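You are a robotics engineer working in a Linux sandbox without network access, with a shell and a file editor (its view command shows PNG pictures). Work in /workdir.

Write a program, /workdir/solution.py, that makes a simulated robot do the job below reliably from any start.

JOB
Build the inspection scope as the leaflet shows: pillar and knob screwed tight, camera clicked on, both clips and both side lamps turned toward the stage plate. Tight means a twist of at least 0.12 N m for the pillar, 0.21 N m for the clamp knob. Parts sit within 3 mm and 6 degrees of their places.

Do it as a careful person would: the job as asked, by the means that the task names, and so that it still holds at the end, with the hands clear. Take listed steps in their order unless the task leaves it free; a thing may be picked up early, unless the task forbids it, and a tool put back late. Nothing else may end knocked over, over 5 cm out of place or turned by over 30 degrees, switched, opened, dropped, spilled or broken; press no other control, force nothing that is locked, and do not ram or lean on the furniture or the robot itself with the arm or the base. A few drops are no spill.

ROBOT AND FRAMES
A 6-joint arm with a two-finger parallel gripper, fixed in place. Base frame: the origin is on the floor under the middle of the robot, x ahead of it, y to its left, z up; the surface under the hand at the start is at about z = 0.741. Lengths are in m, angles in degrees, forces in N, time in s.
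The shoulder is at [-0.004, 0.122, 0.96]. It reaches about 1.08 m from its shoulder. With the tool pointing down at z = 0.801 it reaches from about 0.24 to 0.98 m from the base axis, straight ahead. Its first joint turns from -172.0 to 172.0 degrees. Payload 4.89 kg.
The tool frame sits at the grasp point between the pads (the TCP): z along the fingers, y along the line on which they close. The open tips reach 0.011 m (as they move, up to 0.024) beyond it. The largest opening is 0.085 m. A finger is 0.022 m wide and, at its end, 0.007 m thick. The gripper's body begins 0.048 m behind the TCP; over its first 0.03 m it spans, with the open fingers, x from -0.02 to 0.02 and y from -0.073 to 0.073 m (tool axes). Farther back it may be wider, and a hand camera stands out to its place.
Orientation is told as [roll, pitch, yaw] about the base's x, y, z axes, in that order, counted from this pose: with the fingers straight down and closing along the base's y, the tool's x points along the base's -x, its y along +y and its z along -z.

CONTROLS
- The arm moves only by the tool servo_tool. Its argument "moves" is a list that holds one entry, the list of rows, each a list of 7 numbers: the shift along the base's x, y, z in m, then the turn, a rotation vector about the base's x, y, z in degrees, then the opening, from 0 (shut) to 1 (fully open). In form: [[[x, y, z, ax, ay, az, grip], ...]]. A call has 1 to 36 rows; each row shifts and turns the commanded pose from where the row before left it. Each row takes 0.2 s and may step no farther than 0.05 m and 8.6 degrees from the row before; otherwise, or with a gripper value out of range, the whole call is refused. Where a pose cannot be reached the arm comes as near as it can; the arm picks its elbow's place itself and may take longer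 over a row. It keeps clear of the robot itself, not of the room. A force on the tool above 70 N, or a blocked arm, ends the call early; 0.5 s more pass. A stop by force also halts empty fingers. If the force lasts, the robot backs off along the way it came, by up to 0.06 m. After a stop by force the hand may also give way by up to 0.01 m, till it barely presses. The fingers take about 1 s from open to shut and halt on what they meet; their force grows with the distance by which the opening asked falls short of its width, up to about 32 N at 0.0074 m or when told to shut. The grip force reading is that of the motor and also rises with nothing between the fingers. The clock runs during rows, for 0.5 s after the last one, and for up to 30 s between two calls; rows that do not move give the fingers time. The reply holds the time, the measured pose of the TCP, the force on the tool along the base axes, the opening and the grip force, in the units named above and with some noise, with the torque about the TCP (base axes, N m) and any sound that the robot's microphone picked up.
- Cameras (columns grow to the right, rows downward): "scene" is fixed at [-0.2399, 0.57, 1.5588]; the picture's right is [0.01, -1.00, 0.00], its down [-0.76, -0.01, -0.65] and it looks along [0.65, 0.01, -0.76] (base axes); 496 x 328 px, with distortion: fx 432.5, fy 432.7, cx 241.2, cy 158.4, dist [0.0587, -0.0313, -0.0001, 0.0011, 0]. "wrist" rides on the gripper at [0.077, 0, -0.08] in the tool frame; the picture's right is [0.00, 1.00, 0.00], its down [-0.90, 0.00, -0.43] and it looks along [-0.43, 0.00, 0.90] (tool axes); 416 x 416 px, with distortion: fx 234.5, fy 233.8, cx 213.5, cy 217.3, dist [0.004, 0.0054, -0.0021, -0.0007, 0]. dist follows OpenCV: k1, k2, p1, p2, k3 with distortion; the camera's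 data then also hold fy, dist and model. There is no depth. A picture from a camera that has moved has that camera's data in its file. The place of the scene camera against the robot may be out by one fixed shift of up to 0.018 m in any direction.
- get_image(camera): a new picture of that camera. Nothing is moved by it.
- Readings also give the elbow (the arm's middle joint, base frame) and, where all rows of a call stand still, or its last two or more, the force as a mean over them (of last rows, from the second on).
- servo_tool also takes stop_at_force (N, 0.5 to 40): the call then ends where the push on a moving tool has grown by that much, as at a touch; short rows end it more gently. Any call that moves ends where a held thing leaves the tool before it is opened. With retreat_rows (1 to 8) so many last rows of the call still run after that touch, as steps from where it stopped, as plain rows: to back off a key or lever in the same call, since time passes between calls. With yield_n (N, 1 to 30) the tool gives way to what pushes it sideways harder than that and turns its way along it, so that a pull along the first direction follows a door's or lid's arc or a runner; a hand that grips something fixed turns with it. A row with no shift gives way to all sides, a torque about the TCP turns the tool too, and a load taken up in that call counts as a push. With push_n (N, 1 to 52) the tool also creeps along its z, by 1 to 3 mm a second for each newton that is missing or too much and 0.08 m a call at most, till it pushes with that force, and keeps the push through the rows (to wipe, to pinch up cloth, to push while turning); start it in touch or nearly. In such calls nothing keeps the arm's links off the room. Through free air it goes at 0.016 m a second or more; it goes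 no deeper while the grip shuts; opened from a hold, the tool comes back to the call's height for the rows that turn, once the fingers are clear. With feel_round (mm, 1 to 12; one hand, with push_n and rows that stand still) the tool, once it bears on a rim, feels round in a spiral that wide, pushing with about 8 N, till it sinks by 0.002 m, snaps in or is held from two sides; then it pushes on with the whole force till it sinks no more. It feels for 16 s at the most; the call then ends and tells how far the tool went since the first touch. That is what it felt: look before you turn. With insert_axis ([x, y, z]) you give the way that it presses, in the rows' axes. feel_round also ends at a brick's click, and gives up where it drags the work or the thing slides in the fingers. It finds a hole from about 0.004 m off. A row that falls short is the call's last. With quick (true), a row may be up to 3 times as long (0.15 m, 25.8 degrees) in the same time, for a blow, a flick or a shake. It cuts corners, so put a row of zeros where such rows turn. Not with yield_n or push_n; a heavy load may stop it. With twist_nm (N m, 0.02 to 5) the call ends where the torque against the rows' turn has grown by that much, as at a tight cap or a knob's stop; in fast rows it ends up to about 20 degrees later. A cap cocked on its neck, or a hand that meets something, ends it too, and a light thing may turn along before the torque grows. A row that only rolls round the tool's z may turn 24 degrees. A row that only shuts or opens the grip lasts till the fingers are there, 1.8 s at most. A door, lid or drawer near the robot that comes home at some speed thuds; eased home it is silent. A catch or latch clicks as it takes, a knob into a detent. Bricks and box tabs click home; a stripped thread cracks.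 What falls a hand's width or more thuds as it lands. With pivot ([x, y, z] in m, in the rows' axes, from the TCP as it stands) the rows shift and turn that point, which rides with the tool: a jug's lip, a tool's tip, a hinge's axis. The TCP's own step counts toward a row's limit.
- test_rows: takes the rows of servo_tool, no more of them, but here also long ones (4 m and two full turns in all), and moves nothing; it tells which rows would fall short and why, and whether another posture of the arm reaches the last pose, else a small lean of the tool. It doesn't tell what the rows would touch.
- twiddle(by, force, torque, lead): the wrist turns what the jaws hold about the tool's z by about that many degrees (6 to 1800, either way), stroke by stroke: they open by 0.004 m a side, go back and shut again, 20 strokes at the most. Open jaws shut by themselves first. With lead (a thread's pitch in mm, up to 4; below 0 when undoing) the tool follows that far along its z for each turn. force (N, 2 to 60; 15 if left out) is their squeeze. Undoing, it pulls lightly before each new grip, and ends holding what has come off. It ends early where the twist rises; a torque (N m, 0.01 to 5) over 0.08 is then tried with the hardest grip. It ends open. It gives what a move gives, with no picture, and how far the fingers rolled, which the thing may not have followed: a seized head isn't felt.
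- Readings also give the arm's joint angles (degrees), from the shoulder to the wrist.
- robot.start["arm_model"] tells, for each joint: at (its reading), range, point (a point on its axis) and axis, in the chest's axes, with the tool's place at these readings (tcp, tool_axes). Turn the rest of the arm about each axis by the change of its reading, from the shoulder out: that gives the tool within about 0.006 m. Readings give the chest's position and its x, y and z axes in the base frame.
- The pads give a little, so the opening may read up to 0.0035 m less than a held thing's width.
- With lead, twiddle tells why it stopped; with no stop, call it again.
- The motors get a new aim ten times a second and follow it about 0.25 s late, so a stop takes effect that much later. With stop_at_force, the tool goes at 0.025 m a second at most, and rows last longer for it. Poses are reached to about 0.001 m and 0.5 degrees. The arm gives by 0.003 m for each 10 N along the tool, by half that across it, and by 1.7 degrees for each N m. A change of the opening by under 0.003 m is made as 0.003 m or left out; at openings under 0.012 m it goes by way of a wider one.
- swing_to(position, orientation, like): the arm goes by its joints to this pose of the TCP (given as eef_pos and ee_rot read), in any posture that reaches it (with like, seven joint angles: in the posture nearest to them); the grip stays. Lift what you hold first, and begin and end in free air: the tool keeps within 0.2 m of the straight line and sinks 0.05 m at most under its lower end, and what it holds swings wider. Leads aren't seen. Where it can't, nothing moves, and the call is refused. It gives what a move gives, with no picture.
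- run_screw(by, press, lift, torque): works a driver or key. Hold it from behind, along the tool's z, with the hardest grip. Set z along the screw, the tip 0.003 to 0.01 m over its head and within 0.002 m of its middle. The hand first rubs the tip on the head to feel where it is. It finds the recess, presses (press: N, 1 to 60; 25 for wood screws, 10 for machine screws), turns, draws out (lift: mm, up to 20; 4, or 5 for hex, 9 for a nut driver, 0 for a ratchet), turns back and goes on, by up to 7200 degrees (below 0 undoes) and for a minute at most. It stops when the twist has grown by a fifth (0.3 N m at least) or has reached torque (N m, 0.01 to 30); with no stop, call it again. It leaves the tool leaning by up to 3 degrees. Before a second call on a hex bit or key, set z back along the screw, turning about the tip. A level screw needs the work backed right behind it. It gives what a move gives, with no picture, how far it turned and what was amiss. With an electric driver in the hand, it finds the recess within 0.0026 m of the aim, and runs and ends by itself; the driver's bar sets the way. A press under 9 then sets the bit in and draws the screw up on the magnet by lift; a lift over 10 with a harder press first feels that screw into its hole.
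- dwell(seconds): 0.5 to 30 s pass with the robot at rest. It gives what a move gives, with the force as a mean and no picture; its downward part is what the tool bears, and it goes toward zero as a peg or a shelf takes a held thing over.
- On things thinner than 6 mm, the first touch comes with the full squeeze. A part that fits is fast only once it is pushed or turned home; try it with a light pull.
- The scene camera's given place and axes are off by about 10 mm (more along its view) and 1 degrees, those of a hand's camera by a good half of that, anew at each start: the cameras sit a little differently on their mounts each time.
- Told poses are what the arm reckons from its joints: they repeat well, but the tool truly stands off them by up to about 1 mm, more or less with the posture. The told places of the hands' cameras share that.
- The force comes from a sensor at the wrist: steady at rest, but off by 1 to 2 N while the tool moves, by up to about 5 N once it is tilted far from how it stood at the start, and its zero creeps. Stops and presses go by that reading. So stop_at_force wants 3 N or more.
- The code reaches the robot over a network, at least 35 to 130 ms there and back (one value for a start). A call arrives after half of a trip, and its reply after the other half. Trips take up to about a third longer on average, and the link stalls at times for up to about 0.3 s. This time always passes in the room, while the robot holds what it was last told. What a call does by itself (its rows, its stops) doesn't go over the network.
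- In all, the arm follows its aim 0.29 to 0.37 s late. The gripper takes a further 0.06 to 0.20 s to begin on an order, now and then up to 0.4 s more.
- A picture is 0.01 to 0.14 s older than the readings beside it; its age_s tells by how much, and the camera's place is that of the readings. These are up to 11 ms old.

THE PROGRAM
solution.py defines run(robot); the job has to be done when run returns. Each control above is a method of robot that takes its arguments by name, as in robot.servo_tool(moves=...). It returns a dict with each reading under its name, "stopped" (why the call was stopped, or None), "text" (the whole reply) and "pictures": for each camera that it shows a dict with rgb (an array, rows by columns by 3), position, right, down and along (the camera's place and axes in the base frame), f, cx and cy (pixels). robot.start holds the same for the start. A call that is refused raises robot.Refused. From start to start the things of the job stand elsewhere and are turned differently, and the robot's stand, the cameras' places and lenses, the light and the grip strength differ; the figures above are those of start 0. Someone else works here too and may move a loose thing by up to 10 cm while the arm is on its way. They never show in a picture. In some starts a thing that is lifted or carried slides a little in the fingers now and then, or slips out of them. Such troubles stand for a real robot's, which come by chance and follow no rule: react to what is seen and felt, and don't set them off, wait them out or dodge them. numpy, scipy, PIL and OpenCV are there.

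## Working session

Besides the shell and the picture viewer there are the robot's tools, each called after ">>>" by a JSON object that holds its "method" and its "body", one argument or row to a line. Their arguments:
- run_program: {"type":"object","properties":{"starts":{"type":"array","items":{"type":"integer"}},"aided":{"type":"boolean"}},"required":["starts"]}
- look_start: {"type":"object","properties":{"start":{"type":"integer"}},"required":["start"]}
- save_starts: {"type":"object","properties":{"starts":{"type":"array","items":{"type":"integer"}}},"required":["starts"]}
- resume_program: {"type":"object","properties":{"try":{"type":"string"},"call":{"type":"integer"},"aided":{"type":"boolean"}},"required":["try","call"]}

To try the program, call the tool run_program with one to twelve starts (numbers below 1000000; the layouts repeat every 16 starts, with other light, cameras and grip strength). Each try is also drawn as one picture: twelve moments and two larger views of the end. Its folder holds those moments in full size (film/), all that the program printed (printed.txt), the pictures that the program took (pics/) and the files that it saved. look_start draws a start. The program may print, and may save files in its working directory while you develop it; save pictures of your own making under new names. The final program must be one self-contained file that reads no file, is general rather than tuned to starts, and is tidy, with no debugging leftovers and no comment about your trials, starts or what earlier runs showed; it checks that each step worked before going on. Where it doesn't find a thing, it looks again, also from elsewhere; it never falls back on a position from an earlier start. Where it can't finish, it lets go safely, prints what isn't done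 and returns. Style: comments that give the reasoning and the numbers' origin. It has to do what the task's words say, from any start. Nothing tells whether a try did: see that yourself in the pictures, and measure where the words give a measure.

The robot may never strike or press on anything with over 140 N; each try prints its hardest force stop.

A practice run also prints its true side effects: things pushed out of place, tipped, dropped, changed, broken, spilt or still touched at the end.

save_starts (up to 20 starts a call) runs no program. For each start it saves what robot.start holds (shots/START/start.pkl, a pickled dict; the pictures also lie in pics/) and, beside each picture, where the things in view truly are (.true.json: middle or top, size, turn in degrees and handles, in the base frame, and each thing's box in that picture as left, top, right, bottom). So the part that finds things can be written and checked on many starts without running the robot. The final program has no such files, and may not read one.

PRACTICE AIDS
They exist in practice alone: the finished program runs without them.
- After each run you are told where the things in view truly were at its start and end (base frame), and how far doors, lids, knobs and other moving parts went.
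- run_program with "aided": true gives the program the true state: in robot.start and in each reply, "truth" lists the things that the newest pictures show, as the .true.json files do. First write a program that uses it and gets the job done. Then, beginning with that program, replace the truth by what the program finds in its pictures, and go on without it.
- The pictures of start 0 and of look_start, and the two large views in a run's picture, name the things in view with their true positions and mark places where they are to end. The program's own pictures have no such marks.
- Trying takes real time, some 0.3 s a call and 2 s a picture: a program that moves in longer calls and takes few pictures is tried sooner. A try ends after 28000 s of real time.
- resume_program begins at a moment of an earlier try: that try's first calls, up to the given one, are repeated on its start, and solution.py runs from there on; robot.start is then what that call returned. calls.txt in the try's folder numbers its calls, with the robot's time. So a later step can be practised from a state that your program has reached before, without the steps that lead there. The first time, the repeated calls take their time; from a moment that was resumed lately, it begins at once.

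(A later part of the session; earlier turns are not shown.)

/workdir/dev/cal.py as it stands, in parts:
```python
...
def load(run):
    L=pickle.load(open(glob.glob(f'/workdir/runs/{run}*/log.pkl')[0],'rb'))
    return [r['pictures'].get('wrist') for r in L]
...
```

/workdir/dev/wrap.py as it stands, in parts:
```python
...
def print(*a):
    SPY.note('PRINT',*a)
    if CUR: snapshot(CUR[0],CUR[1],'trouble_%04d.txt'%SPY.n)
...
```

```bash
cd /workdir; cat dev/t41.py; cat runs/033_start63/pics/005_wrist.json; echo; awk '{printf "%s:%s:%s ", $1,$2,substr($4,1,3)}' runs/033_start59/calls.txt | tail -c 1500; echo; cat src/80_hand.py
```

```text
exec(open('/workdir/dev/replay.py').read())
run=sys.argv[1];target=np.array(eval(sys.argv[2]));lo,hi=int(sys.argv[3]),int(sys.argv[4]);half=int(sys.argv[5]) if len(sys.argv)>5 else 45
b,i=load_state(f'/workdir/runs/{run}/state_00.txt',Mover());arm=b.arm;B=b.bench
calls=[int(l.split()[0]) for l in open(f'/workdir/runs/{run}/calls.txt') if 'get_image' in l]
files=sorted(glob.glob(f'/workdir/runs/{run}/pics/*_wrist.json'),key=lambda f:int(os.path.basename(f).split('_')[0]))[1:]
V=[]
for n,f in zip(calls,files):
    if lo<=n<=hi:
        p=loadpic(f);v=View(p,arm.mount);v.n=n
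        c=apply(inv(v.T),target)
        if c[2]>0.03 and np.abs(c[:2]/c[2]).max()<0.8: V.append(v)
if len(V)>10: V=[V[int(k)] for k in np.linspace(0,len(V)-1,10)]
ims=[overlay(v,target,half,110/half,[],'%d %.2f'%(v.n,np.linalg.norm(v.eye-target))) for v in V]
while len(ims)%5: ims.append(ims[0]*0)
cv2.imwrite('/workdir/v/a.png',np.vstack([np.hstack(ims[k:k+5]) for k in range(0,len(ims),5)]))
{"position": [0.3599, 0.3954, 1.0646], "right": [-0.7034, 0.7107, -0.0051], "down": [0.6405, 0.637, 0.429], "along": [0.3082, 0.2984, -0.9033], "f": 234.5, "cx": 213.5, "cy": 217.3, "fy": 233.8, "dist": [0.004, 0.0054, -0.0021, -0.0007, 0], "model": "radial", "age_s": 0.013}
495:1313.0:get 496:1316.2:ser 497:1316.3:get 498:1319.5:ser 499:1319.6:get 500:1323.0:ser 501:1323.1:get 502:1325.7:ser 503:1325.7:get 504:1329.0:ser 505:1329.1:get 506:1332.1:ser 507:1332.2:get 508:1334.6:ser 509:1334.6:get 510:1344.6:ser 511:1344.6:get 512:1347.3:ser 513:1347.3:get 514:1350.0:ser 515:1350.0:get 516:1352.7:ser 517:1352.7:get 518:1355.3:ser 519:1355.4:get 520:1357.6:ser 521:1357.7:get 522:1362.8:ser 523:1362.8:get 524:1365.2:ser 525:1365.3:get 526:1368.0:ser 527:1368.0:get 528:1371.8:ser 529:1371.9:get 530:1374.5:ser 531:1374.6:get 532:1377.4:ser 533:1377.5:get 534:1382.4:ser 535:1382.4:get 536:1385.0:ser 537:1385.1:get 538:1387.7:ser 539:1387.8:get 540:1391.0:ser 541:1391.0:get 542:1393.7:ser 543:1393.7:get 544:1396.2:ser 545:1396.2:get 546:1400.6:ser 547:1400.7:get 548:1403.3:ser 549:1403.3:get 550:1410.2:ser 551:1410.3:get 552:1418.4:ser 553:1418.4:get 554:1421.1:ser 555:1421.1:get 556:1423.8:ser 557:1423.8:get 558:1426.5:ser 559:1426.5:get 560:1429.2:ser 561:1429.2:get 562:1431.6:ser 563:1431.7:get 564:1438.2:ser 565:1438.2:get 566:1440.9:ser 567:1440.9:get 568:1443.5:ser 569:1443.6:get 570:1447.4:ser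 571:1447.5:get 572:1450.1:ser 573:1450.2:get 574:1453.0:ser 575:1453.1:get 576:1457.4:ser 577:1457.4:get 578:1461.4:ser 579:1461.5:get 580:1464.5:ser 581:1464.5:get 582:1468.4:ser 583:1468.4:get 584:1471.0:ser 585:1471.1:get 586:1473.7:ser 587:1473.8:get 588:1478.3:ser 589:1478.4:get 590:1480.8:ser 591:1480.8:get 592:1488.7:ser 593:1488.8:get 594:1497.5:ser 


# ---------------------------------------------------------------- taking, carrying and letting go

SLIDE = 0.02                      # how far a part may slide down the pads unnoticed


def has_shifted(old, new, view, others):
    """Whether a view proves that a held part has gone from one pose to another. Shadows and things
    behind it can bear out a wrong pose, so the edges that only the old pose has must be gone."""
    (won, fresh), (kept, stale) = (edges_found(a, [view], others, [b]).sum(1) for a, b in ((new, old), (old, new)))
    won, kept = won / (fresh + 6), (kept + 1) / (stale + 6)
    jump = np.abs(apply(new.T, new.shape.corners) - apply(old.T, old.shape.corners)).max() / MM
    chance = 4 / (len(visible_edges(view, old, others).index) + 5)          # a few edge points come and go
    better = new.likeness > max(0.4, old.likeness + max(chance, min(0.12, 0.03 * jump)))
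    ends_moved = stale > 30 and jump > 3 and won > 2 * kept                # a long part's sides look the same after a slide
    return kept < 0.3 and (better or ends_moved)


class Hand:
    """Handles one part at a time, and keeps track of how it sits between the pads."""

    def __init__(self, arm, bench):
        self.arm, self.bench, self.grasp = arm, bench, None
        self.first_width = 0.0            # the opening read when the part was taken
        self.trusted = None               # the part's pose in the hand when it was taken, or last clearly seen to shift

    @property
    def part(self):
        """The pose of the held part."""
        return self.arm.tool @ self.arm.in_hand

    def holding(self):
        """Empty fingers shut fully; even a clip's blade keeps them 0.8 mm apart."""
        return self.arm.opening > min(self.first_width / 2 - 0.1 * MM, 2 * MM)

    def move(self, T, step=0.015, rest=0, **options):
        """Takes the held part straight to a pose. Gives the reason for a stop by force, if any."""
        stop = self.arm.line(T @ inv(self.arm.in_hand), step, rest, **options)
        if not self.holding():
            raise Trouble("it slipped out")
        return stop

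    def take(self, body, grasp):
        """Shuts the fingers on a part, after a last look from just over it."""
        arm, bench = self.arm, self.bench
        arm.grip(grasp.width + GAP)
        arm.travel(body.T @ grasp.T @ shift(z=-grasp.back), bench.terrain())
        view = bench.checked(arm.picture())
        if any(b.doubted for b in [body] + neighbours(body, bench.loose, 0.05)):
            raise Trouble("things have moved")
        fit(body, [view], bench.around(body), spread_about(pose(body.middle), body, (1, 1, 0.3), (0.1, 0.1, 1)), reaches=(4, 2, 2))
        self.grasp, goal = grasp, body.T @ grasp.T
        bench.handled.add(body.name)
        arm.recentre()
        arm.line(goal @ shift(z=-grasp.back + 0.004), rest=2)
        arm.recentre()
        stop = arm.line(goal @ shift(z=-0.005), 0.005, rest=2, stop_at_force=6)
        stop = stop or arm.line(goal, 0.0012, rest=2, stop_at_force=4)
        if not stop or np.linalg.norm((arm.tool - goal)[:3, 3]) < 2 * MM:
            if stop:
                arm.line(moved(arm.aim, Z * 0.8 * MM))
            arm.grip(0, rest=2)
        if not -4.5 * MM < arm.opening - grasp.width < 3 * MM:
            body.doubted, body.misses = True, body.misses + 1
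            self.draw_back()
            raise Trouble("the grasp missed")
        # The pads centre the part and turn it square to them.
        contact = inv(arm.tool) @ body.T @ grasp.contact @ turn(X, -90)
        contact = aligned(moved(contact, -Y * contact[1, 3]), Y) @ turn(X, 90)
        self.seat(contact @ inv(grasp.contact), body)
        bench.loose = [b for b in bench.loose if b is not body]
        bench.built = [b for b in bench.built if b is not body]
        bench.held, self.first_width = body, arm.opening

    def seat(self, in_hand, body, trusted=True):
        self.arm.in_hand, self.arm.load = in_hand, apply(in_hand, body.shape.sparse)
        self.trusted = in_hand if trusted else self.trusted

    def rise_for(self, T):
        """How far the part has to be raised from a pose to be clear of everything by 15 mm."""
        return max(0.0, 0.015 - self.bench.terrain().above(apply(T, self.bench.held.shape.sparse), 7).min())

    def lift(self):
        """Raises the part clear of everything. Tells whether it came along."""
        arm = self.arm
        stop = arm.line(moved(arm.aim, Z * self.rise_for(self.part)), 0.005, rest=4, stop_at_force=25)
        if stop or not self.holding():
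            return False
        self.sight(self.bench.checked(arm.picture()))
        return True

    def sight(self, view):
        """Fits the held part. One view tells little about depth, so the fit is held to what can happen:
        the part slides down the pads, turns about their line, and a pin turns about its own. All these
        views are alike and would add up their errors, so each fit begins from the trusted pose."""
        body, arm = self.bench.held, self.arm
        others = self.bench.around(body)
        believed = view.tool @ self.trusted
        contact = believed @ self.grasp.contact
        across = unit(np.cross(view.tool[:3, 1], Z))
        pads = pose(contact[:3, 3], np.c_[across, view.tool[:3, 1], np.cross(across, view.tool[:3, 1])])

        def attempt(T, mm, degrees):
            probe = Body(body.shape, T)
            weight = (spread_about(T @ inv(believed) @ pads, probe, (0.4, 0.4, mm), np.inf)
                      + spread_about(T @ self.grasp.contact, probe, np.inf, (0.3, degrees, 3)))
            fit(probe, [view], others, weight, reaches=(5, 3, 2, 2))
            probe.likeness = sharpness(probe, [view], others)
            return probe

        best = near = attempt(believed, 0.5, 1)
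        if near.likeness < SURE + 0.1 or np.linalg.norm((near.T @ self.grasp.contact - contact)[:3, 3]) > 0.8 * MM:
            # Just over a surface, the part's shadow joins its outline and makes it seem turned.
            may_turn = near.likeness < 0.4 or self.rise_for(believed) < 5 * MM
            poses = [contact @ turn(Y, a) @ inv(self.grasp.contact) for a in (range(-40, 41, 4) if may_turn else [0])]
            shifts = np.arange(-0.03, 0.0121, MM)[:, None] * pads[:3, 2]
            for T in [near.T] + scan(body.shape, poses, shifts, [view], 4):
                far = attempt(T, 3, 5 if may_turn else 0.5)
                if far.likeness > best.likeness and has_shifted(near, far, view, others):
                    best = far
        body.likeness, body.T = best.likeness, best.T if best.likeness > GONE else believed
        self.seat(inv(view.tool) @ body.T, body, best is not near)
        self.grasp.width = max(self.grasp.width, arm.opening)

    def as_planned(self):
        """Whether the part still sits in the hand about as it was taken."""
        S = self.arm.in_hand @ self.grasp.T
        return np.linalg.norm(S[:3, 3]) < 1.5 * MM and angle_between(self.arm.in_hand[:3, 2], self.grasp.T[2, :3]) < 2.5

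    def suited(self, places, rise):
        """Of places (pose, price), the best for the part as it now sits in the hand; None if none will do."""
        terrain, kinematics, width = self.bench.terrain(), self.arm.kinematics, self.grasp.width
        if not places:
            return None
        tools = np.array([T for T, _ in places]) @ inv(self.arm.in_hand)
        price = awkwardness(kinematics, terrain, tools, rise) + [price for _, price in places]
        some = np.isfinite(price)
        price[some] += crowding(tools[some], terrain, width)
        good = (places[k][0] for k in np.argsort(price)[:np.isfinite(price).sum()]
                if can_leave(kinematics, terrain, tools[k], width, self.grasp.back))
        return next((T for T in itertools.islice(good, 6) if self.arm.route(self.over(T), terrain) is not None), None)

    def over(self, T):
        """The tool's pose with the part clear above a pose."""
        return moved(T, Z * self.rise_for(T)) @ inv(self.arm.in_hand)

    def carry(self, T):
        """Takes the part to above a pose, with room for a slide under it where the arm's reach allows."""
        arm, goal, load = self.arm, self.over(T), self.arm.load
        try:
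            arm.load = np.concatenate([load] + [load[::2] - SLIDE * tool[2, :3] for tool in (arm.tool, goal)])
            arm.travel(moved(goal, Z * SLIDE), self.bench.terrain())
        except NoWay:
            arm.load = load
            arm.travel(goal, self.bench.terrain())
        finally:
            arm.load = load
        if not self.holding():
            raise Trouble("it slipped out")
        arm.recentre()

    def set_down(self, T):
        """Puts the part on the mat, by touch."""
        self.carry(T)
        self.sight(self.bench.checked(self.arm.picture()))
        if not self.as_planned():
            T = self.suited([(T, 0.0)], 0.02)
        if T is None:
            raise Trouble("it has shifted in the fingers")
        if not self.move(moved(T, Z * 0.004), 0.005, rest=2, stop_at_force=5):
            self.move(moved(T, -Z * 0.004), 0.0008, rest=2, stop_at_force=3.5)
        self.bench.held.stops += tilt_of(self.grasp.start) < 135      # turning it over is no detour
        self.bench.loose.append(self.let_go())

    def park(self):
        """Puts the part down on a free spot, in whichever way its place in the hand allows."""
        body, terrain = self.bench.held, self.bench.terrain()
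        spots = free_spots(terrain, self.bench.mat, self.arm.kinematics.foot)
        rests = [rest for rest, _ in rests_of(body.name, True)]
        T = self.suited([(T, price + 2 * k) for k, rest in enumerate(rests)
                         for T, price in stations(terrain, spots, body.name, rest, 20)], 0.02)
        if T is None:
            T = self.suited(self.low_places(spots), 0.02)
        if T is None:
            raise Trouble("there is no place to put it down")
        self.grasp.T = inv(self.arm.in_hand)
        self.set_down(T)

    def low_places(self, spots):
        """Poses in which the part, or else the hand, just touches the mat. The price is the part's height."""
        shape, terrain, places = self.bench.held.shape, self.bench.terrain(), []
        fingers, rest = hand_points(round((self.grasp.width + GAP) / MM))
        for R in Arm.ORIENTATIONS:
            T = pose(R=R) @ self.arm.in_hand
            centre = apply(T, shape.mass_centre)
            height = centre[2] - min((self.arm.load @ R[2]).min(), (fingers @ R[2]).min() - 3 * MM, (rest @ R[2]).min() - 6 * MM)
            places += [(moved(T, spot - centre + Z * height), height / (3 * MM)) for spot in spots]
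        return [(T, price) for T, price in places if terrain.above(apply(T, shape.sparse), 7).min() > -0.5 * MM]

    def let_go(self):
        body, self.bench.held = self.bench.held, None
        body.T, body.unseen_from = self.part, []
        self.arm.load = np.zeros((0, 3))
        self.draw_back(way_out(body.shape, inv(self.arm.in_hand), self.grasp.width))
        return body

    def draw_back(self, back=None):
        """Opens the fingers and takes them off the part along the tool's axis."""
        arm = self.arm
        arm.grip(self.grasp.width + GAP, rest=2)
        if arm.line(arm.aim @ shift(z=-(back or self.grasp.back)), 0.005, rest=1, stop_at_force=15):
            arm.line(moved(arm.aim, Z * 0.03), 0.005, stop_at_force=25)


def turned(T, axis, degrees, sink=0.0):
    """A pose turned about the z of the frame axis, and lowered along it."""
    return axis @ turn(Z, degrees) @ shift(z=-sink) @ inv(axis) @ T
```

```bash
cd /workdir; cat src/60_motion.py src/50_arm.py
```

```text
# ---------------------------------------------------------------- moving and looking

class Trouble(Exception):
    """Something did not go as planned; the step at hand has to look again."""


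class NoWay(Trouble):
    """The arm can't get there; it has not moved."""


class Hopeless(Exception):
    """The job can't go on."""


def told_pose(reading):
    return pose(reading["eef_pos"], Rotation.from_euler("xyz", reading["ee_rot"], degrees=True).as_matrix()) @ DOWN


def orientations():
    """Tool orientations to choose viewpoints from: all spins, leaning by up to 40 degrees."""
    leans = [np.eye(4)] + [turn(turn(Z, a)[:3, 0], lean) for lean in (20, 40) for a in range(0, 360, 45)]
    return np.array([(lean @ turn(Z, spin) @ DOWN)[:3, :3] for lean in leans for spin in range(0, 360, 20)])


class Arm:
    ORIENTATIONS = orientations()

    def __init__(self, robot):
        self.robot, self.reading = robot, robot.start
        self.kinematics = Kinematics(robot.start)
        self.aim = self.tool                  # the commanded pose, from which rows go on
        self.asked = FULL                     # the commanded opening
        self.load = np.zeros((0, 3))          # points of what is held, in the tool's frame
        self.in_hand = None                   # its pose in that frame
        self.mount = np.eye(4)                # how the hand camera sits, against its told place
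        self.offsets = []                     # told camera places against those that follow from the tool's
        self.chance = np.random.default_rng(0)

    @property
    def tool(self):
        return told_pose(self.reading)

    @property
    def opening(self):
        return self.reading["gripper_width"]

    def picture(self):
        """A view from the hand camera. Its told places stand off the tool's by a small fixed shift."""
        picture = dict(self.robot.get_image(camera="wrist")["pictures"]["wrist"])
        self.offsets.append(picture["position"] - (self.tool @ LENS)[:3, 3])
        picture["position"] = picture["position"] - np.median(self.offsets, axis=0)
        view = View(picture, self.mount)
        view.tool, view.opening = view.told @ inv(LENS), self.opening
        view.blind = blind_spots(view, view.tool, view.opening)
        return view

    def took(self, reading):
        """Notes the reply of a control that leaves the tool at a place of its own finding."""
        self.reading = reading
        self.aim = self.tool
        return reading

    def follow(self, poses, rest=0, **options):
        """Sends the tool through poses, one a row, and then rests for some rows. Gives the reason
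        for an early stop, or None."""
        poses = list(poses)
        poses += (poses[-1:] or [self.aim]) * rest
        grip = float(np.clip(self.asked / FULL, 0, 1))
        size = -(-len(poses) // -(-len(poses) // 36))       # even shares, 36 rows at the most
        for first in range(0, len(poses), size):
            rows, before = [], self.aim
            for T in poses[first:first + size]:
                spin = Rotation.from_matrix(T[:3, :3] @ self.aim[:3, :3].T).as_rotvec(degrees=True)
                rows.append([*map(float, T[:3, 3] - self.aim[:3, 3]), *map(float, spin), grip])
                self.aim = T
            try:
                self.reading = self.robot.servo_tool(moves=[rows], **options)
            except self.robot.Refused as refusal:
                self.aim = before
                raise Trouble(str(refusal)) from None
            if self.reading["stopped"]:
                self.aim = self.tool
                return self.reading["stopped"]
        return None

    def line(self, goal, step=0.015, rest=0, **options):
        """Goes straight to a pose, step metres a row."""
        start, way = self.aim, goal[:3, 3] - self.aim[:3, 3]
        spin = Rotation.from_matrix(goal[:3, :3] @ start[:3, :3].T).as_rotvec()
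        rows = max(1, int(np.ceil(max(np.linalg.norm(way) / step, np.linalg.norm(spin) / min(0.14, step / 0.15)))))
        t = np.arange(1, rows + 1)[:, None] / rows
        return self.follow(poses_of(start[:3, 3] + t * way, Rotation.from_rotvec(t * spin).as_matrix() @ start[:3, :3]),
                           rest, **options)

    def recentre(self):
        """The joints stick and slip by some 0.5 mm, and a stop leaves the aim uncertain. Counting half
        of the gap between tool and aim as lasting removes a steady error without chasing the chance one."""
        self.aim = twisted(self.aim, step_between(self.aim, self.tool) / 2)

    def feel(self):
        """The force on the tool and the torque about the TCP, after rows that stood still."""
        return np.r_[self.reading.get("mean force", self.reading["wrist_force"]), self.reading["wrist_torque"]]

    def heard(self, sound):
        return any(line.startswith("heard") and sound in line for line in self.reading["text"].splitlines())

    def grip(self, opening, rest=1):
        self.asked = min(opening, FULL)
        return self.follow([], 1 + rest)

    def _legs(self, a, b):
        """Lists of corners for ways from a to b, the plainest first: straight; aslant, which keeps a
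        load low; up, over and down, drawn in toward the robot where the reach asks for it; then ways by chance."""
        up = np.array([0, 0, 1.0, 0, 0, 0])
        yield [a, b]
        for rise in (0.015, 0.03, 0.05) * bool(len(self.load)):
            yield [a, a + up * rise, b + up * rise, b]
        for draw_in in (0, 0.04, 0.1, 0.2):
            for rise in (0, 0.02, 0.05, 0.09, 0.14, 0.2, 0.28):
                a2, b2 = a.copy(), b.copy()
                for c in (a2, b2):
                    c[1:3] = min(c[1], max(a[1], b[1]) - draw_in), max(a[2], b[2]) + rise
                yield [a, a2, b2, b]
        for _ in range(500):
            a2, b2 = (c + up * self.chance.uniform(0, 0.2) for c in (a, b))
            vias = [c + (d - c) * self.chance.uniform(0, 0.6, 6) + self.chance.normal(0, (0.1, 0.06, 0.03, 0.2, 0.2, 0.2))
                    for c, d in ((a2, b2), (b2, a2))]
            for c in vias:
                c[2] = max(c[2], self.chance.uniform(0.9, 1.15))
            yield [a, a2, *vias, b2, b]

    def _rows(self, corners, step, degrees):
        """Poses along the legs, easing in and out so that the lagging arm does not cut the corners."""
        rows = []
        for a, b in zip(corners, corners[1:]):
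            probe = self.kinematics.poses(np.linspace(a, b, 11))
            size = 10 * max(np.linalg.norm(np.diff(probe[:, :3, 3], axis=0), axis=1).max() / step,
                            turn_between(probe[1:], probe[:-1]).max() / degrees)
            if size > 1e-3:
                t = np.linspace(0, 1, 3 + int(1.5 * size))[1:, None]
                rows.append(a + (b - a) * (t - 0.5 * np.sin(2 * np.pi * t) / (2 * np.pi)))
        return self.kinematics.poses(np.concatenate(rows or [corners[-1][None]]))

    def _passable(self, corners, terrain, points):
        T = self._rows(corners, 0.018, 6)
        ends = self.kinematics.poses(np.array([corners[0], corners[-1]]))
        away = np.min([np.linalg.norm(T[:, :2, 3] - e[:2, 3], axis=1) + 0.15 * np.radians(turn_between(T, e))
                       for e in ends], axis=0)
        possible = np.isfinite(self.kinematics.strain(T, terrain))
        leaving = np.linalg.norm(T[:, :3, 3] - ends[0, :3, 3], axis=1) + away < 0.02      # it may start at a limit
        if not (possible | leaving).all() or np.abs(np.diff(self.kinematics.solve(T)[2])).max(initial=0) > 30:
            return False
        leaving |= (away < MM) & (T[:, 2, 3] >= ends[0, 2, 3]) & (np.linalg.norm(T[:, :2, 3] - ends[0, :2, 3], axis=1) < MM)
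        # Going straight up is always free. The margin grows with the sideways travel from either end.
        level = np.searchsorted(terrain.MARGINS, 0.3 * away / MM)
        return all(terrain.clears(T[(level == k) & ~leaving], points, margin, margin).all()
                   for k, margin in enumerate((0,) + terrain.MARGINS))

    def is_free(self, terrain):
        points = np.concatenate(hand_points(round(self.opening / MM)))
        return np.isfinite(self.kinematics.strain(self.aim[None], terrain))[0] and terrain.clears(self.aim[None], points, 15, 15)[0]

    def route(self, goal, terrain):
        """Rows that take the hand and its load to a pose, clear of everything; None if none are found."""
        fingers, rest = hand_points(round(self.opening / MM))
        points = np.r_[fingers[::3], rest[::2], self.load]
        for corners in self._legs(self.kinematics.coordinates(self.aim), self.kinematics.coordinates(goal)):
            if self._passable(corners, terrain, points):
                return self._rows(corners, 0.046, 8.2)
        return None

    def travel(self, goal, terrain, exact=True):
        rows = self.route(goal, terrain)
        if rows is None:
            raise NoWay("no free way for the arm")
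        stop = self.follow(rows, rest=2)
        if stop:
            raise Trouble(stop)
        if np.linalg.norm(self.tool[:3, 3] - goal[:3, 3]) > 5 * MM or turn_between(self.tool, goal) > 3:
            self.aim = self.tool
            if exact:
                raise Trouble("the arm fell short")

    def look(self, target, distance, terrain, like=None, where=(0.0, -0.2), apart=(), size=0.03):
        """Takes a view of a target from about a distance, the tool oriented about like a given pose.
        where: the target's place in the picture (tangents right and down); apart: views to
        differ from; size: the target's radius, within which nothing counts as hiding it."""
        like = self.aim if like is None else like
        R = np.r_[like[None, :3, :3], self.ORIENTATIONS]
        options = [(ray, further, cost + 4 * (further - 1)) for further in (1, 1.25, 1.6, 2.1)
                   for ray, cost in ((where, 0), ((0.45, -0.3), 0.7), ((-0.45, -0.3), 0.7), ((0, -0.6), 0.7), ((0, 0.1), 0.7))]
        sights = np.concatenate([R @ LENS[:3, :3] @ unit([*ray, 1]) for ray, _, _ in options])
        further, cost = (np.repeat([o[k] for o in options], len(R)) for k in (1, 2))
        R = np.tile(R, (len(options), 1, 1))
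        eyes = target - sights * (distance * further)[:, None]
        T = poses_of(eyes - R @ LENS[:3, 3], R)
        cost = cost + turn_between(T, like) / 25 + self.kinematics.strain(T, terrain)
        cost += np.maximum(0.5 + sights[:, 2], 0) * 20                    # no flatter than 30 degrees
        for view in apart:
            cost += np.maximum(40 - np.degrees(np.arccos(np.clip(sights @ unit(target - view.eye), -1, 1))), 0) / 5
        points = np.concatenate([*hand_points(round(self.opening / MM)), self.load])[::2]
        tries = 0
        for i in np.argsort(cost)[:np.isfinite(cost).sum()]:
            if terrain.in_sight(eyes[i], target, size) and terrain.clears(T[i:i + 1], points, 15, 20)[0]:
                if self.route(T[i], terrain) is not None:
                    self.travel(T[i], terrain, exact=False)
                    return self.picture()
                tries += 1
                if tries > 3:
                    break
        raise NoWay("no place to look from")


# ---------------------------------------------------------------- the hand and the arm

FULL = 0.0853                        # the opening that the fingers read when wide open
DOWN = pose(R=np.diag([-1.0, 1.0, -1.0]))      # the tool at roll = pitch = yaw = 0
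LENS = shift(0.077, 0, -0.080) @ turn(Y, -25.54) @ turn(Z, 90)      # the hand camera, in the tool's frame


def tip_reach(opening):
    """How far the tips stand beyond the TCP: each finger swings on a link of 57.5 mm, which
    gives the stated 11 mm when open and 24 mm when shut."""
    return 0.011 - 0.044 + np.sqrt(0.0575 ** 2 - (0.037 - (FULL - opening) / 2) ** 2)


class Box:
    def __init__(self, T, half):
        self.T, self.half = T, np.asarray(half, float)
        self.corners = apply(T, self.half * (np.indices((2, 2, 2)).reshape(3, -1).T * 2 - 1))

    def distance(self, points):
        """Distance to the box, below zero inside it."""
        q = np.abs((points - self.T[:3, 3]) @ self.T[:3, :3]) - self.half
        return np.linalg.norm(np.maximum(q, 0), axis=-1) + np.minimum(q.max(-1), 0)

    def wire(self, pitch):
        """Points along the box's edges."""
        c = self.corners
        return np.concatenate([np.linspace(c[i], c[i + k], 2 + int(np.linalg.norm(c[i] - c[i + k]) / pitch))
                               for k in (1, 2, 4) for i in range(8) if not i & k])

    def shell(self, pitch):
        """Points on the box's faces."""
        axes = [np.linspace(-h, h, 2 + int(2 * h / pitch)) for h in self.half]
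        grid = np.stack(np.meshgrid(*axes), -1).reshape(-1, 3)
        return apply(self.T, grid[(np.abs(grid) > self.half - 1e-9).any(1)])


def link(a, b, width, thickness):
    """A box from a to b, which are (y, z) in the tool's frame, in mm; its width lies along x."""
    a, b = np.array([0.0, *a]), np.array([0.0, *b])
    along = unit(b - a)
    return Box(pose((a + b) / 2 * MM, np.c_[X, np.cross(along, X), along]),
               np.array([width, thickness, np.linalg.norm(b - a)]) / 2 * MM)


@functools.lru_cache(maxsize=None)
def hand_boxes(tenths):
    """The hand's +y half at an opening in tenths of a mm, as measured in pictures of it: pad,
    finger back, knuckle, outer link, inner link, palm; then the camera and its strut."""
    h, tip = tenths / 20, tip_reach(tenths * 1e-4) / MM
    elbow = (54 + 0.26 * h, -62 - 0.62 * h)
    return [link((h + 3.3, tip - 37.5), (h + 3.3, tip), 22, 6.6),
            link((h + 8, tip - 42), (h + 8, tip - 4), 16, 9),
            link((h + 14.5, tip - 54), (h + 14.5, tip - 37.5), 29, 25),
            link((h + 21, tip - 42), elbow, 29, 19),
            link((13.2, -80), (h + 7.6, tip - 41), 39, 13),
            link((0, -110), (0, -62), 38, 76),
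            Box(LENS @ shift(z=-0.013), (0.017, 0.017, 0.016)),
            Box(shift(0.052, 0, -0.115) @ turn(Y, -28), (0.025, 0.008, 0.007))]


@functools.lru_cache(maxsize=None)
def hand_points(millimetres):
    """Points on the fingers, and on the rest of the hand, at an opening."""
    boxes = hand_boxes(10 * millimetres)
    fingers = np.concatenate([p for b in boxes[:2] for p in (b.wire(3 * MM), b.shell(7 * MM))])
    rest = np.concatenate([b.shell(8 * MM) for b in boxes[2:6]])
    camera = np.concatenate([b.shell(8 * MM) for b in boxes[6:]])
    return np.r_[fingers, fingers * (1, -1, 1)], np.r_[rest, rest * (1, -1, 1), camera]


def blind_spots(view, tool, opening):
    """The pixels that the fingers and their links cover."""
    mask = np.zeros(view.rgb.shape[:2], np.uint8)
    for box in hand_boxes(round(opening * 1e4))[:6]:
        for side in (1, -1):
            c = apply(inv(view.T) @ tool, box.wire(0.01) * (1, side, 1))
            uv = view.pixels(c[c[:, 2] > 0.02])
            cv2.fillConvexPoly(mask, cv2.convexHull(np.round(uv).astype(np.int32)), 1)
    return cv2.dilate(mask, np.ones((5, 5), np.uint8)) > 0


class Kinematics:
    """The arm's inverse kinematics, in the posture that it starts in (elbow up, wrist down).
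    The lengths are taken from the start's arm_model."""

    def __init__(self, start):
        m = start["arm_model"]
        p, axis = np.array(m["point"]), np.array(m["axis"])
        self.foot = np.array(start["chest position"]) + p[0]
        left = axis[1]

        def across(v):
            return np.linalg.norm(v - left * (v @ left))

        self.upper, self.fore = across(p[3] - p[1]), across(p[4] - p[3])
        self.side = (p[5] - p[0]) @ left
        self.knuckle = abs((p[6] - p[5]) @ axis[5])
        self.hand = (np.array(m["tcp"]) - p[5]) @ np.array(m["tool_axes"][2])

    def solve(self, T):
        """For tool poses (n, 4, 4): the elbow's bend, the second wrist joint and the roll joint in
        degrees (the bend is 0 out of reach), and points along the links with their radii."""
        tool = T[:, :3, 2]
        wrist = T[:, :3, 3] - self.hand * tool
        w = wrist - self.foot
        q1 = np.arctan2(w[:, 1], w[:, 0]) - np.arcsin(self.side / np.maximum(np.hypot(w[:, 0], w[:, 1]), 0.14))
        out = np.c_[np.cos(q1), np.sin(q1), 0 * q1]
        left = np.cross(Z, out)
        ahead = unit(np.cross(tool, left))
        second = wrist - self.knuckle * ahead
        u, z = ((second - self.foot) * out).sum(1), second[:, 2] - self.foot[2]
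        bend = np.arccos(np.clip((u * u + z * z - self.upper ** 2 - self.fore ** 2)
                                 / (2 * self.upper * self.fore), -1, 1))
        q2 = np.arctan2(u, z) - np.arctan2(self.fore * np.sin(bend), self.upper + self.fore * np.cos(bend))
        elbow = self.foot + self.upper * (np.sin(q2)[:, None] * out + np.cos(q2)[:, None] * Z)
        first = second - self.side * left
        roll = np.arctan2((T[:, :3, 1] * ahead).sum(1), -(T[:, :3, 0] * ahead).sum(1))
        swing = np.arccos(np.clip((tool * left).sum(1), -1, 1))
        # Housings as strings of balls; their lengths and radii are those seen in the pictures.
        links = ((elbow - 0.02 * left, elbow + 0.16 * left, 0.062, 4), (elbow, first, 0.044, 11),
                 (first - 0.012 * left, second, 0.046, 6), (second - 0.025 * ahead, wrist, 0.046, 5),
                 (wrist - 0.025 * tool, wrist + (self.hand - 0.138) * tool, 0.043, 7))
        balls = np.concatenate([np.linspace(a, b, n, axis=1) for a, b, _, n in links], 1)
        radii = np.concatenate([np.full(n, r) for _, _, r, n in links])
        return np.degrees(bend), np.degrees(swing), np.degrees(roll), balls, radii

    def coordinates(self, T):
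        """A pose as azimuth, radius, height, lean (two numbers) and spin. Going straight in these
        goes round the robot, and the spin is counted so that the roll joint never has to wrap."""
        x, y, _ = T[:3, 3] - self.foot
        azimuth = np.arctan2(y, x)
        local = turn(Z, -np.degrees(azimuth)) @ T
        upright = aligned(local, -Z)
        lean = Rotation.from_matrix(local[:3, :3] @ upright[:3, :3].T).as_rotvec()
        roll = self.solve(T[None])[2][0]
        spin = wrap(yaw_of(upright @ DOWN) + roll) - roll
        return np.array([azimuth, np.hypot(x, y), T[2, 3], lean[0], lean[1], np.radians(spin)])

    def poses(self, c):
        about = Rotation.from_rotvec
        R = about(c[:, :1] * Z) * about(np.c_[c[:, 3:5], 0 * c[:, 0]]) * about(c[:, 5:] * Z)
        p = np.c_[self.foot[:2] + c[:, 1:2] * np.c_[np.cos(c[:, 0]), np.sin(c[:, 0])], c[:, 2]]
        return poses_of(p, R.as_matrix() @ DOWN[:3, :3])

    def strain(self, T, terrain):
        """0 for easy poses, more near the arm's limits, and infinite where it can't go or where a
        link would touch the room, the hand camera or the fingers."""
        bend, swing, roll, balls, radii = self.solve(T)
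        gap = terrain.link_gap(balls)
        hand = spread_out(T, np.array([LENS[:3, 3], (0, 0.05, -0.06), (0, -0.05, -0.06), (0, 0, 0)]))
        own = (np.linalg.norm(hand[:, :, None] - balls[:, None, :20], axis=3) - radii[:20]).min((1, 2))
        sideways = np.abs(swing - 90)
        possible = (bend > 14) & (bend < 150) & (sideways < 66) & (np.abs(roll) < 170) & (gap > 0) & (own > 0.045)
        near = (np.maximum(35 - bend, 0) / 15 + np.maximum(sideways - 45, 0) / 15
                + np.maximum(np.abs(roll) - 155, 0) / 15 + np.maximum(0.02 - gap, 0) / 0.02)
        return np.where(possible, near, np.inf)
```

```bash
cd /workdir; cat > dev/crop.py <<'E'
import sys,glob,os,json,cv2,numpy as np
run=sys.argv[1];target=np.array(eval(sys.argv[2]));lo,hi=int(sys.argv[3]),int(sys.argv[4]);half=float(sys.argv[5]) if len(sys.argv)>5 else 0.04
maxd=float(sys.argv[6]) if len(sys.argv)>6 else 0.3
calls=[int(l.split()[0]) for l in open(f'/workdir/runs/{run}/calls.txt') if 'get_image' in l]
files=sorted(glob.glob(f'/workdir/runs/{run}/pics/*_wrist.json'),key=lambda f:int(os.path.basename(f).split('_')[0]))[1:]
V=[]
for n,f in zip(calls,files):
    if lo<=n<=hi:
        p=json.load(open(f));d=target-p['position'];c=np.array([d@p['right'],d@p['down'],d@p['along']])
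        if c[2]>0.03 and np.abs(c[:2]/c[2]).max()<0.85 and np.linalg.norm(d)<maxd: V.append((n,f,p,c))
print([v[0] for v in V])
if len(V)>20: V=[V[int(k)] for k in np.linspace(0,len(V)-1,20)]
ims=[]
for n,f,p,c in V:
    u=np.array([p['cx'],p['cy']])+p['f']*c[:2]/c[2];h=half*p['f']/c[2];sc=125/h
    M=np.array([[sc,0,-(u[0]-h)*sc],[0,sc,-(u[1]-h)*sc]])
    im=cv2.warpAffine(cv2.imread(f[:-4]+'png'),M,(250,250),flags=cv2.INTER_CUBIC);im=(255*(im/255.)**.7).astype(np.uint8)
    cv2.putText(im,'%d %.2f'%(n,np.linalg.norm(c)),(3,16),0,.5,(0,255,255),1);ims.append(im)
while len(ims)%5: ims.append(ims[0]*0)
cv2.imwrite(sys.argv[7] if len(sys.argv)>7 else '/workdir/v/a.png',np.vstack([np.hstack(ims[k:k+5]) for k in range(0,len(ims),5)]))
E
python dev/crop.py 033_start63 "[0.352,0.722,0.768]" 200 735 0.035 0.24
```

```text
[224, 226, 243, 246, 249, 252, 258, 260, 282, 285, 288, 294, 296, 302, 305, 329, 542, 545, 548, 555, 557, 560, 568, 570, 587, 590, 593, 605, 614]
```

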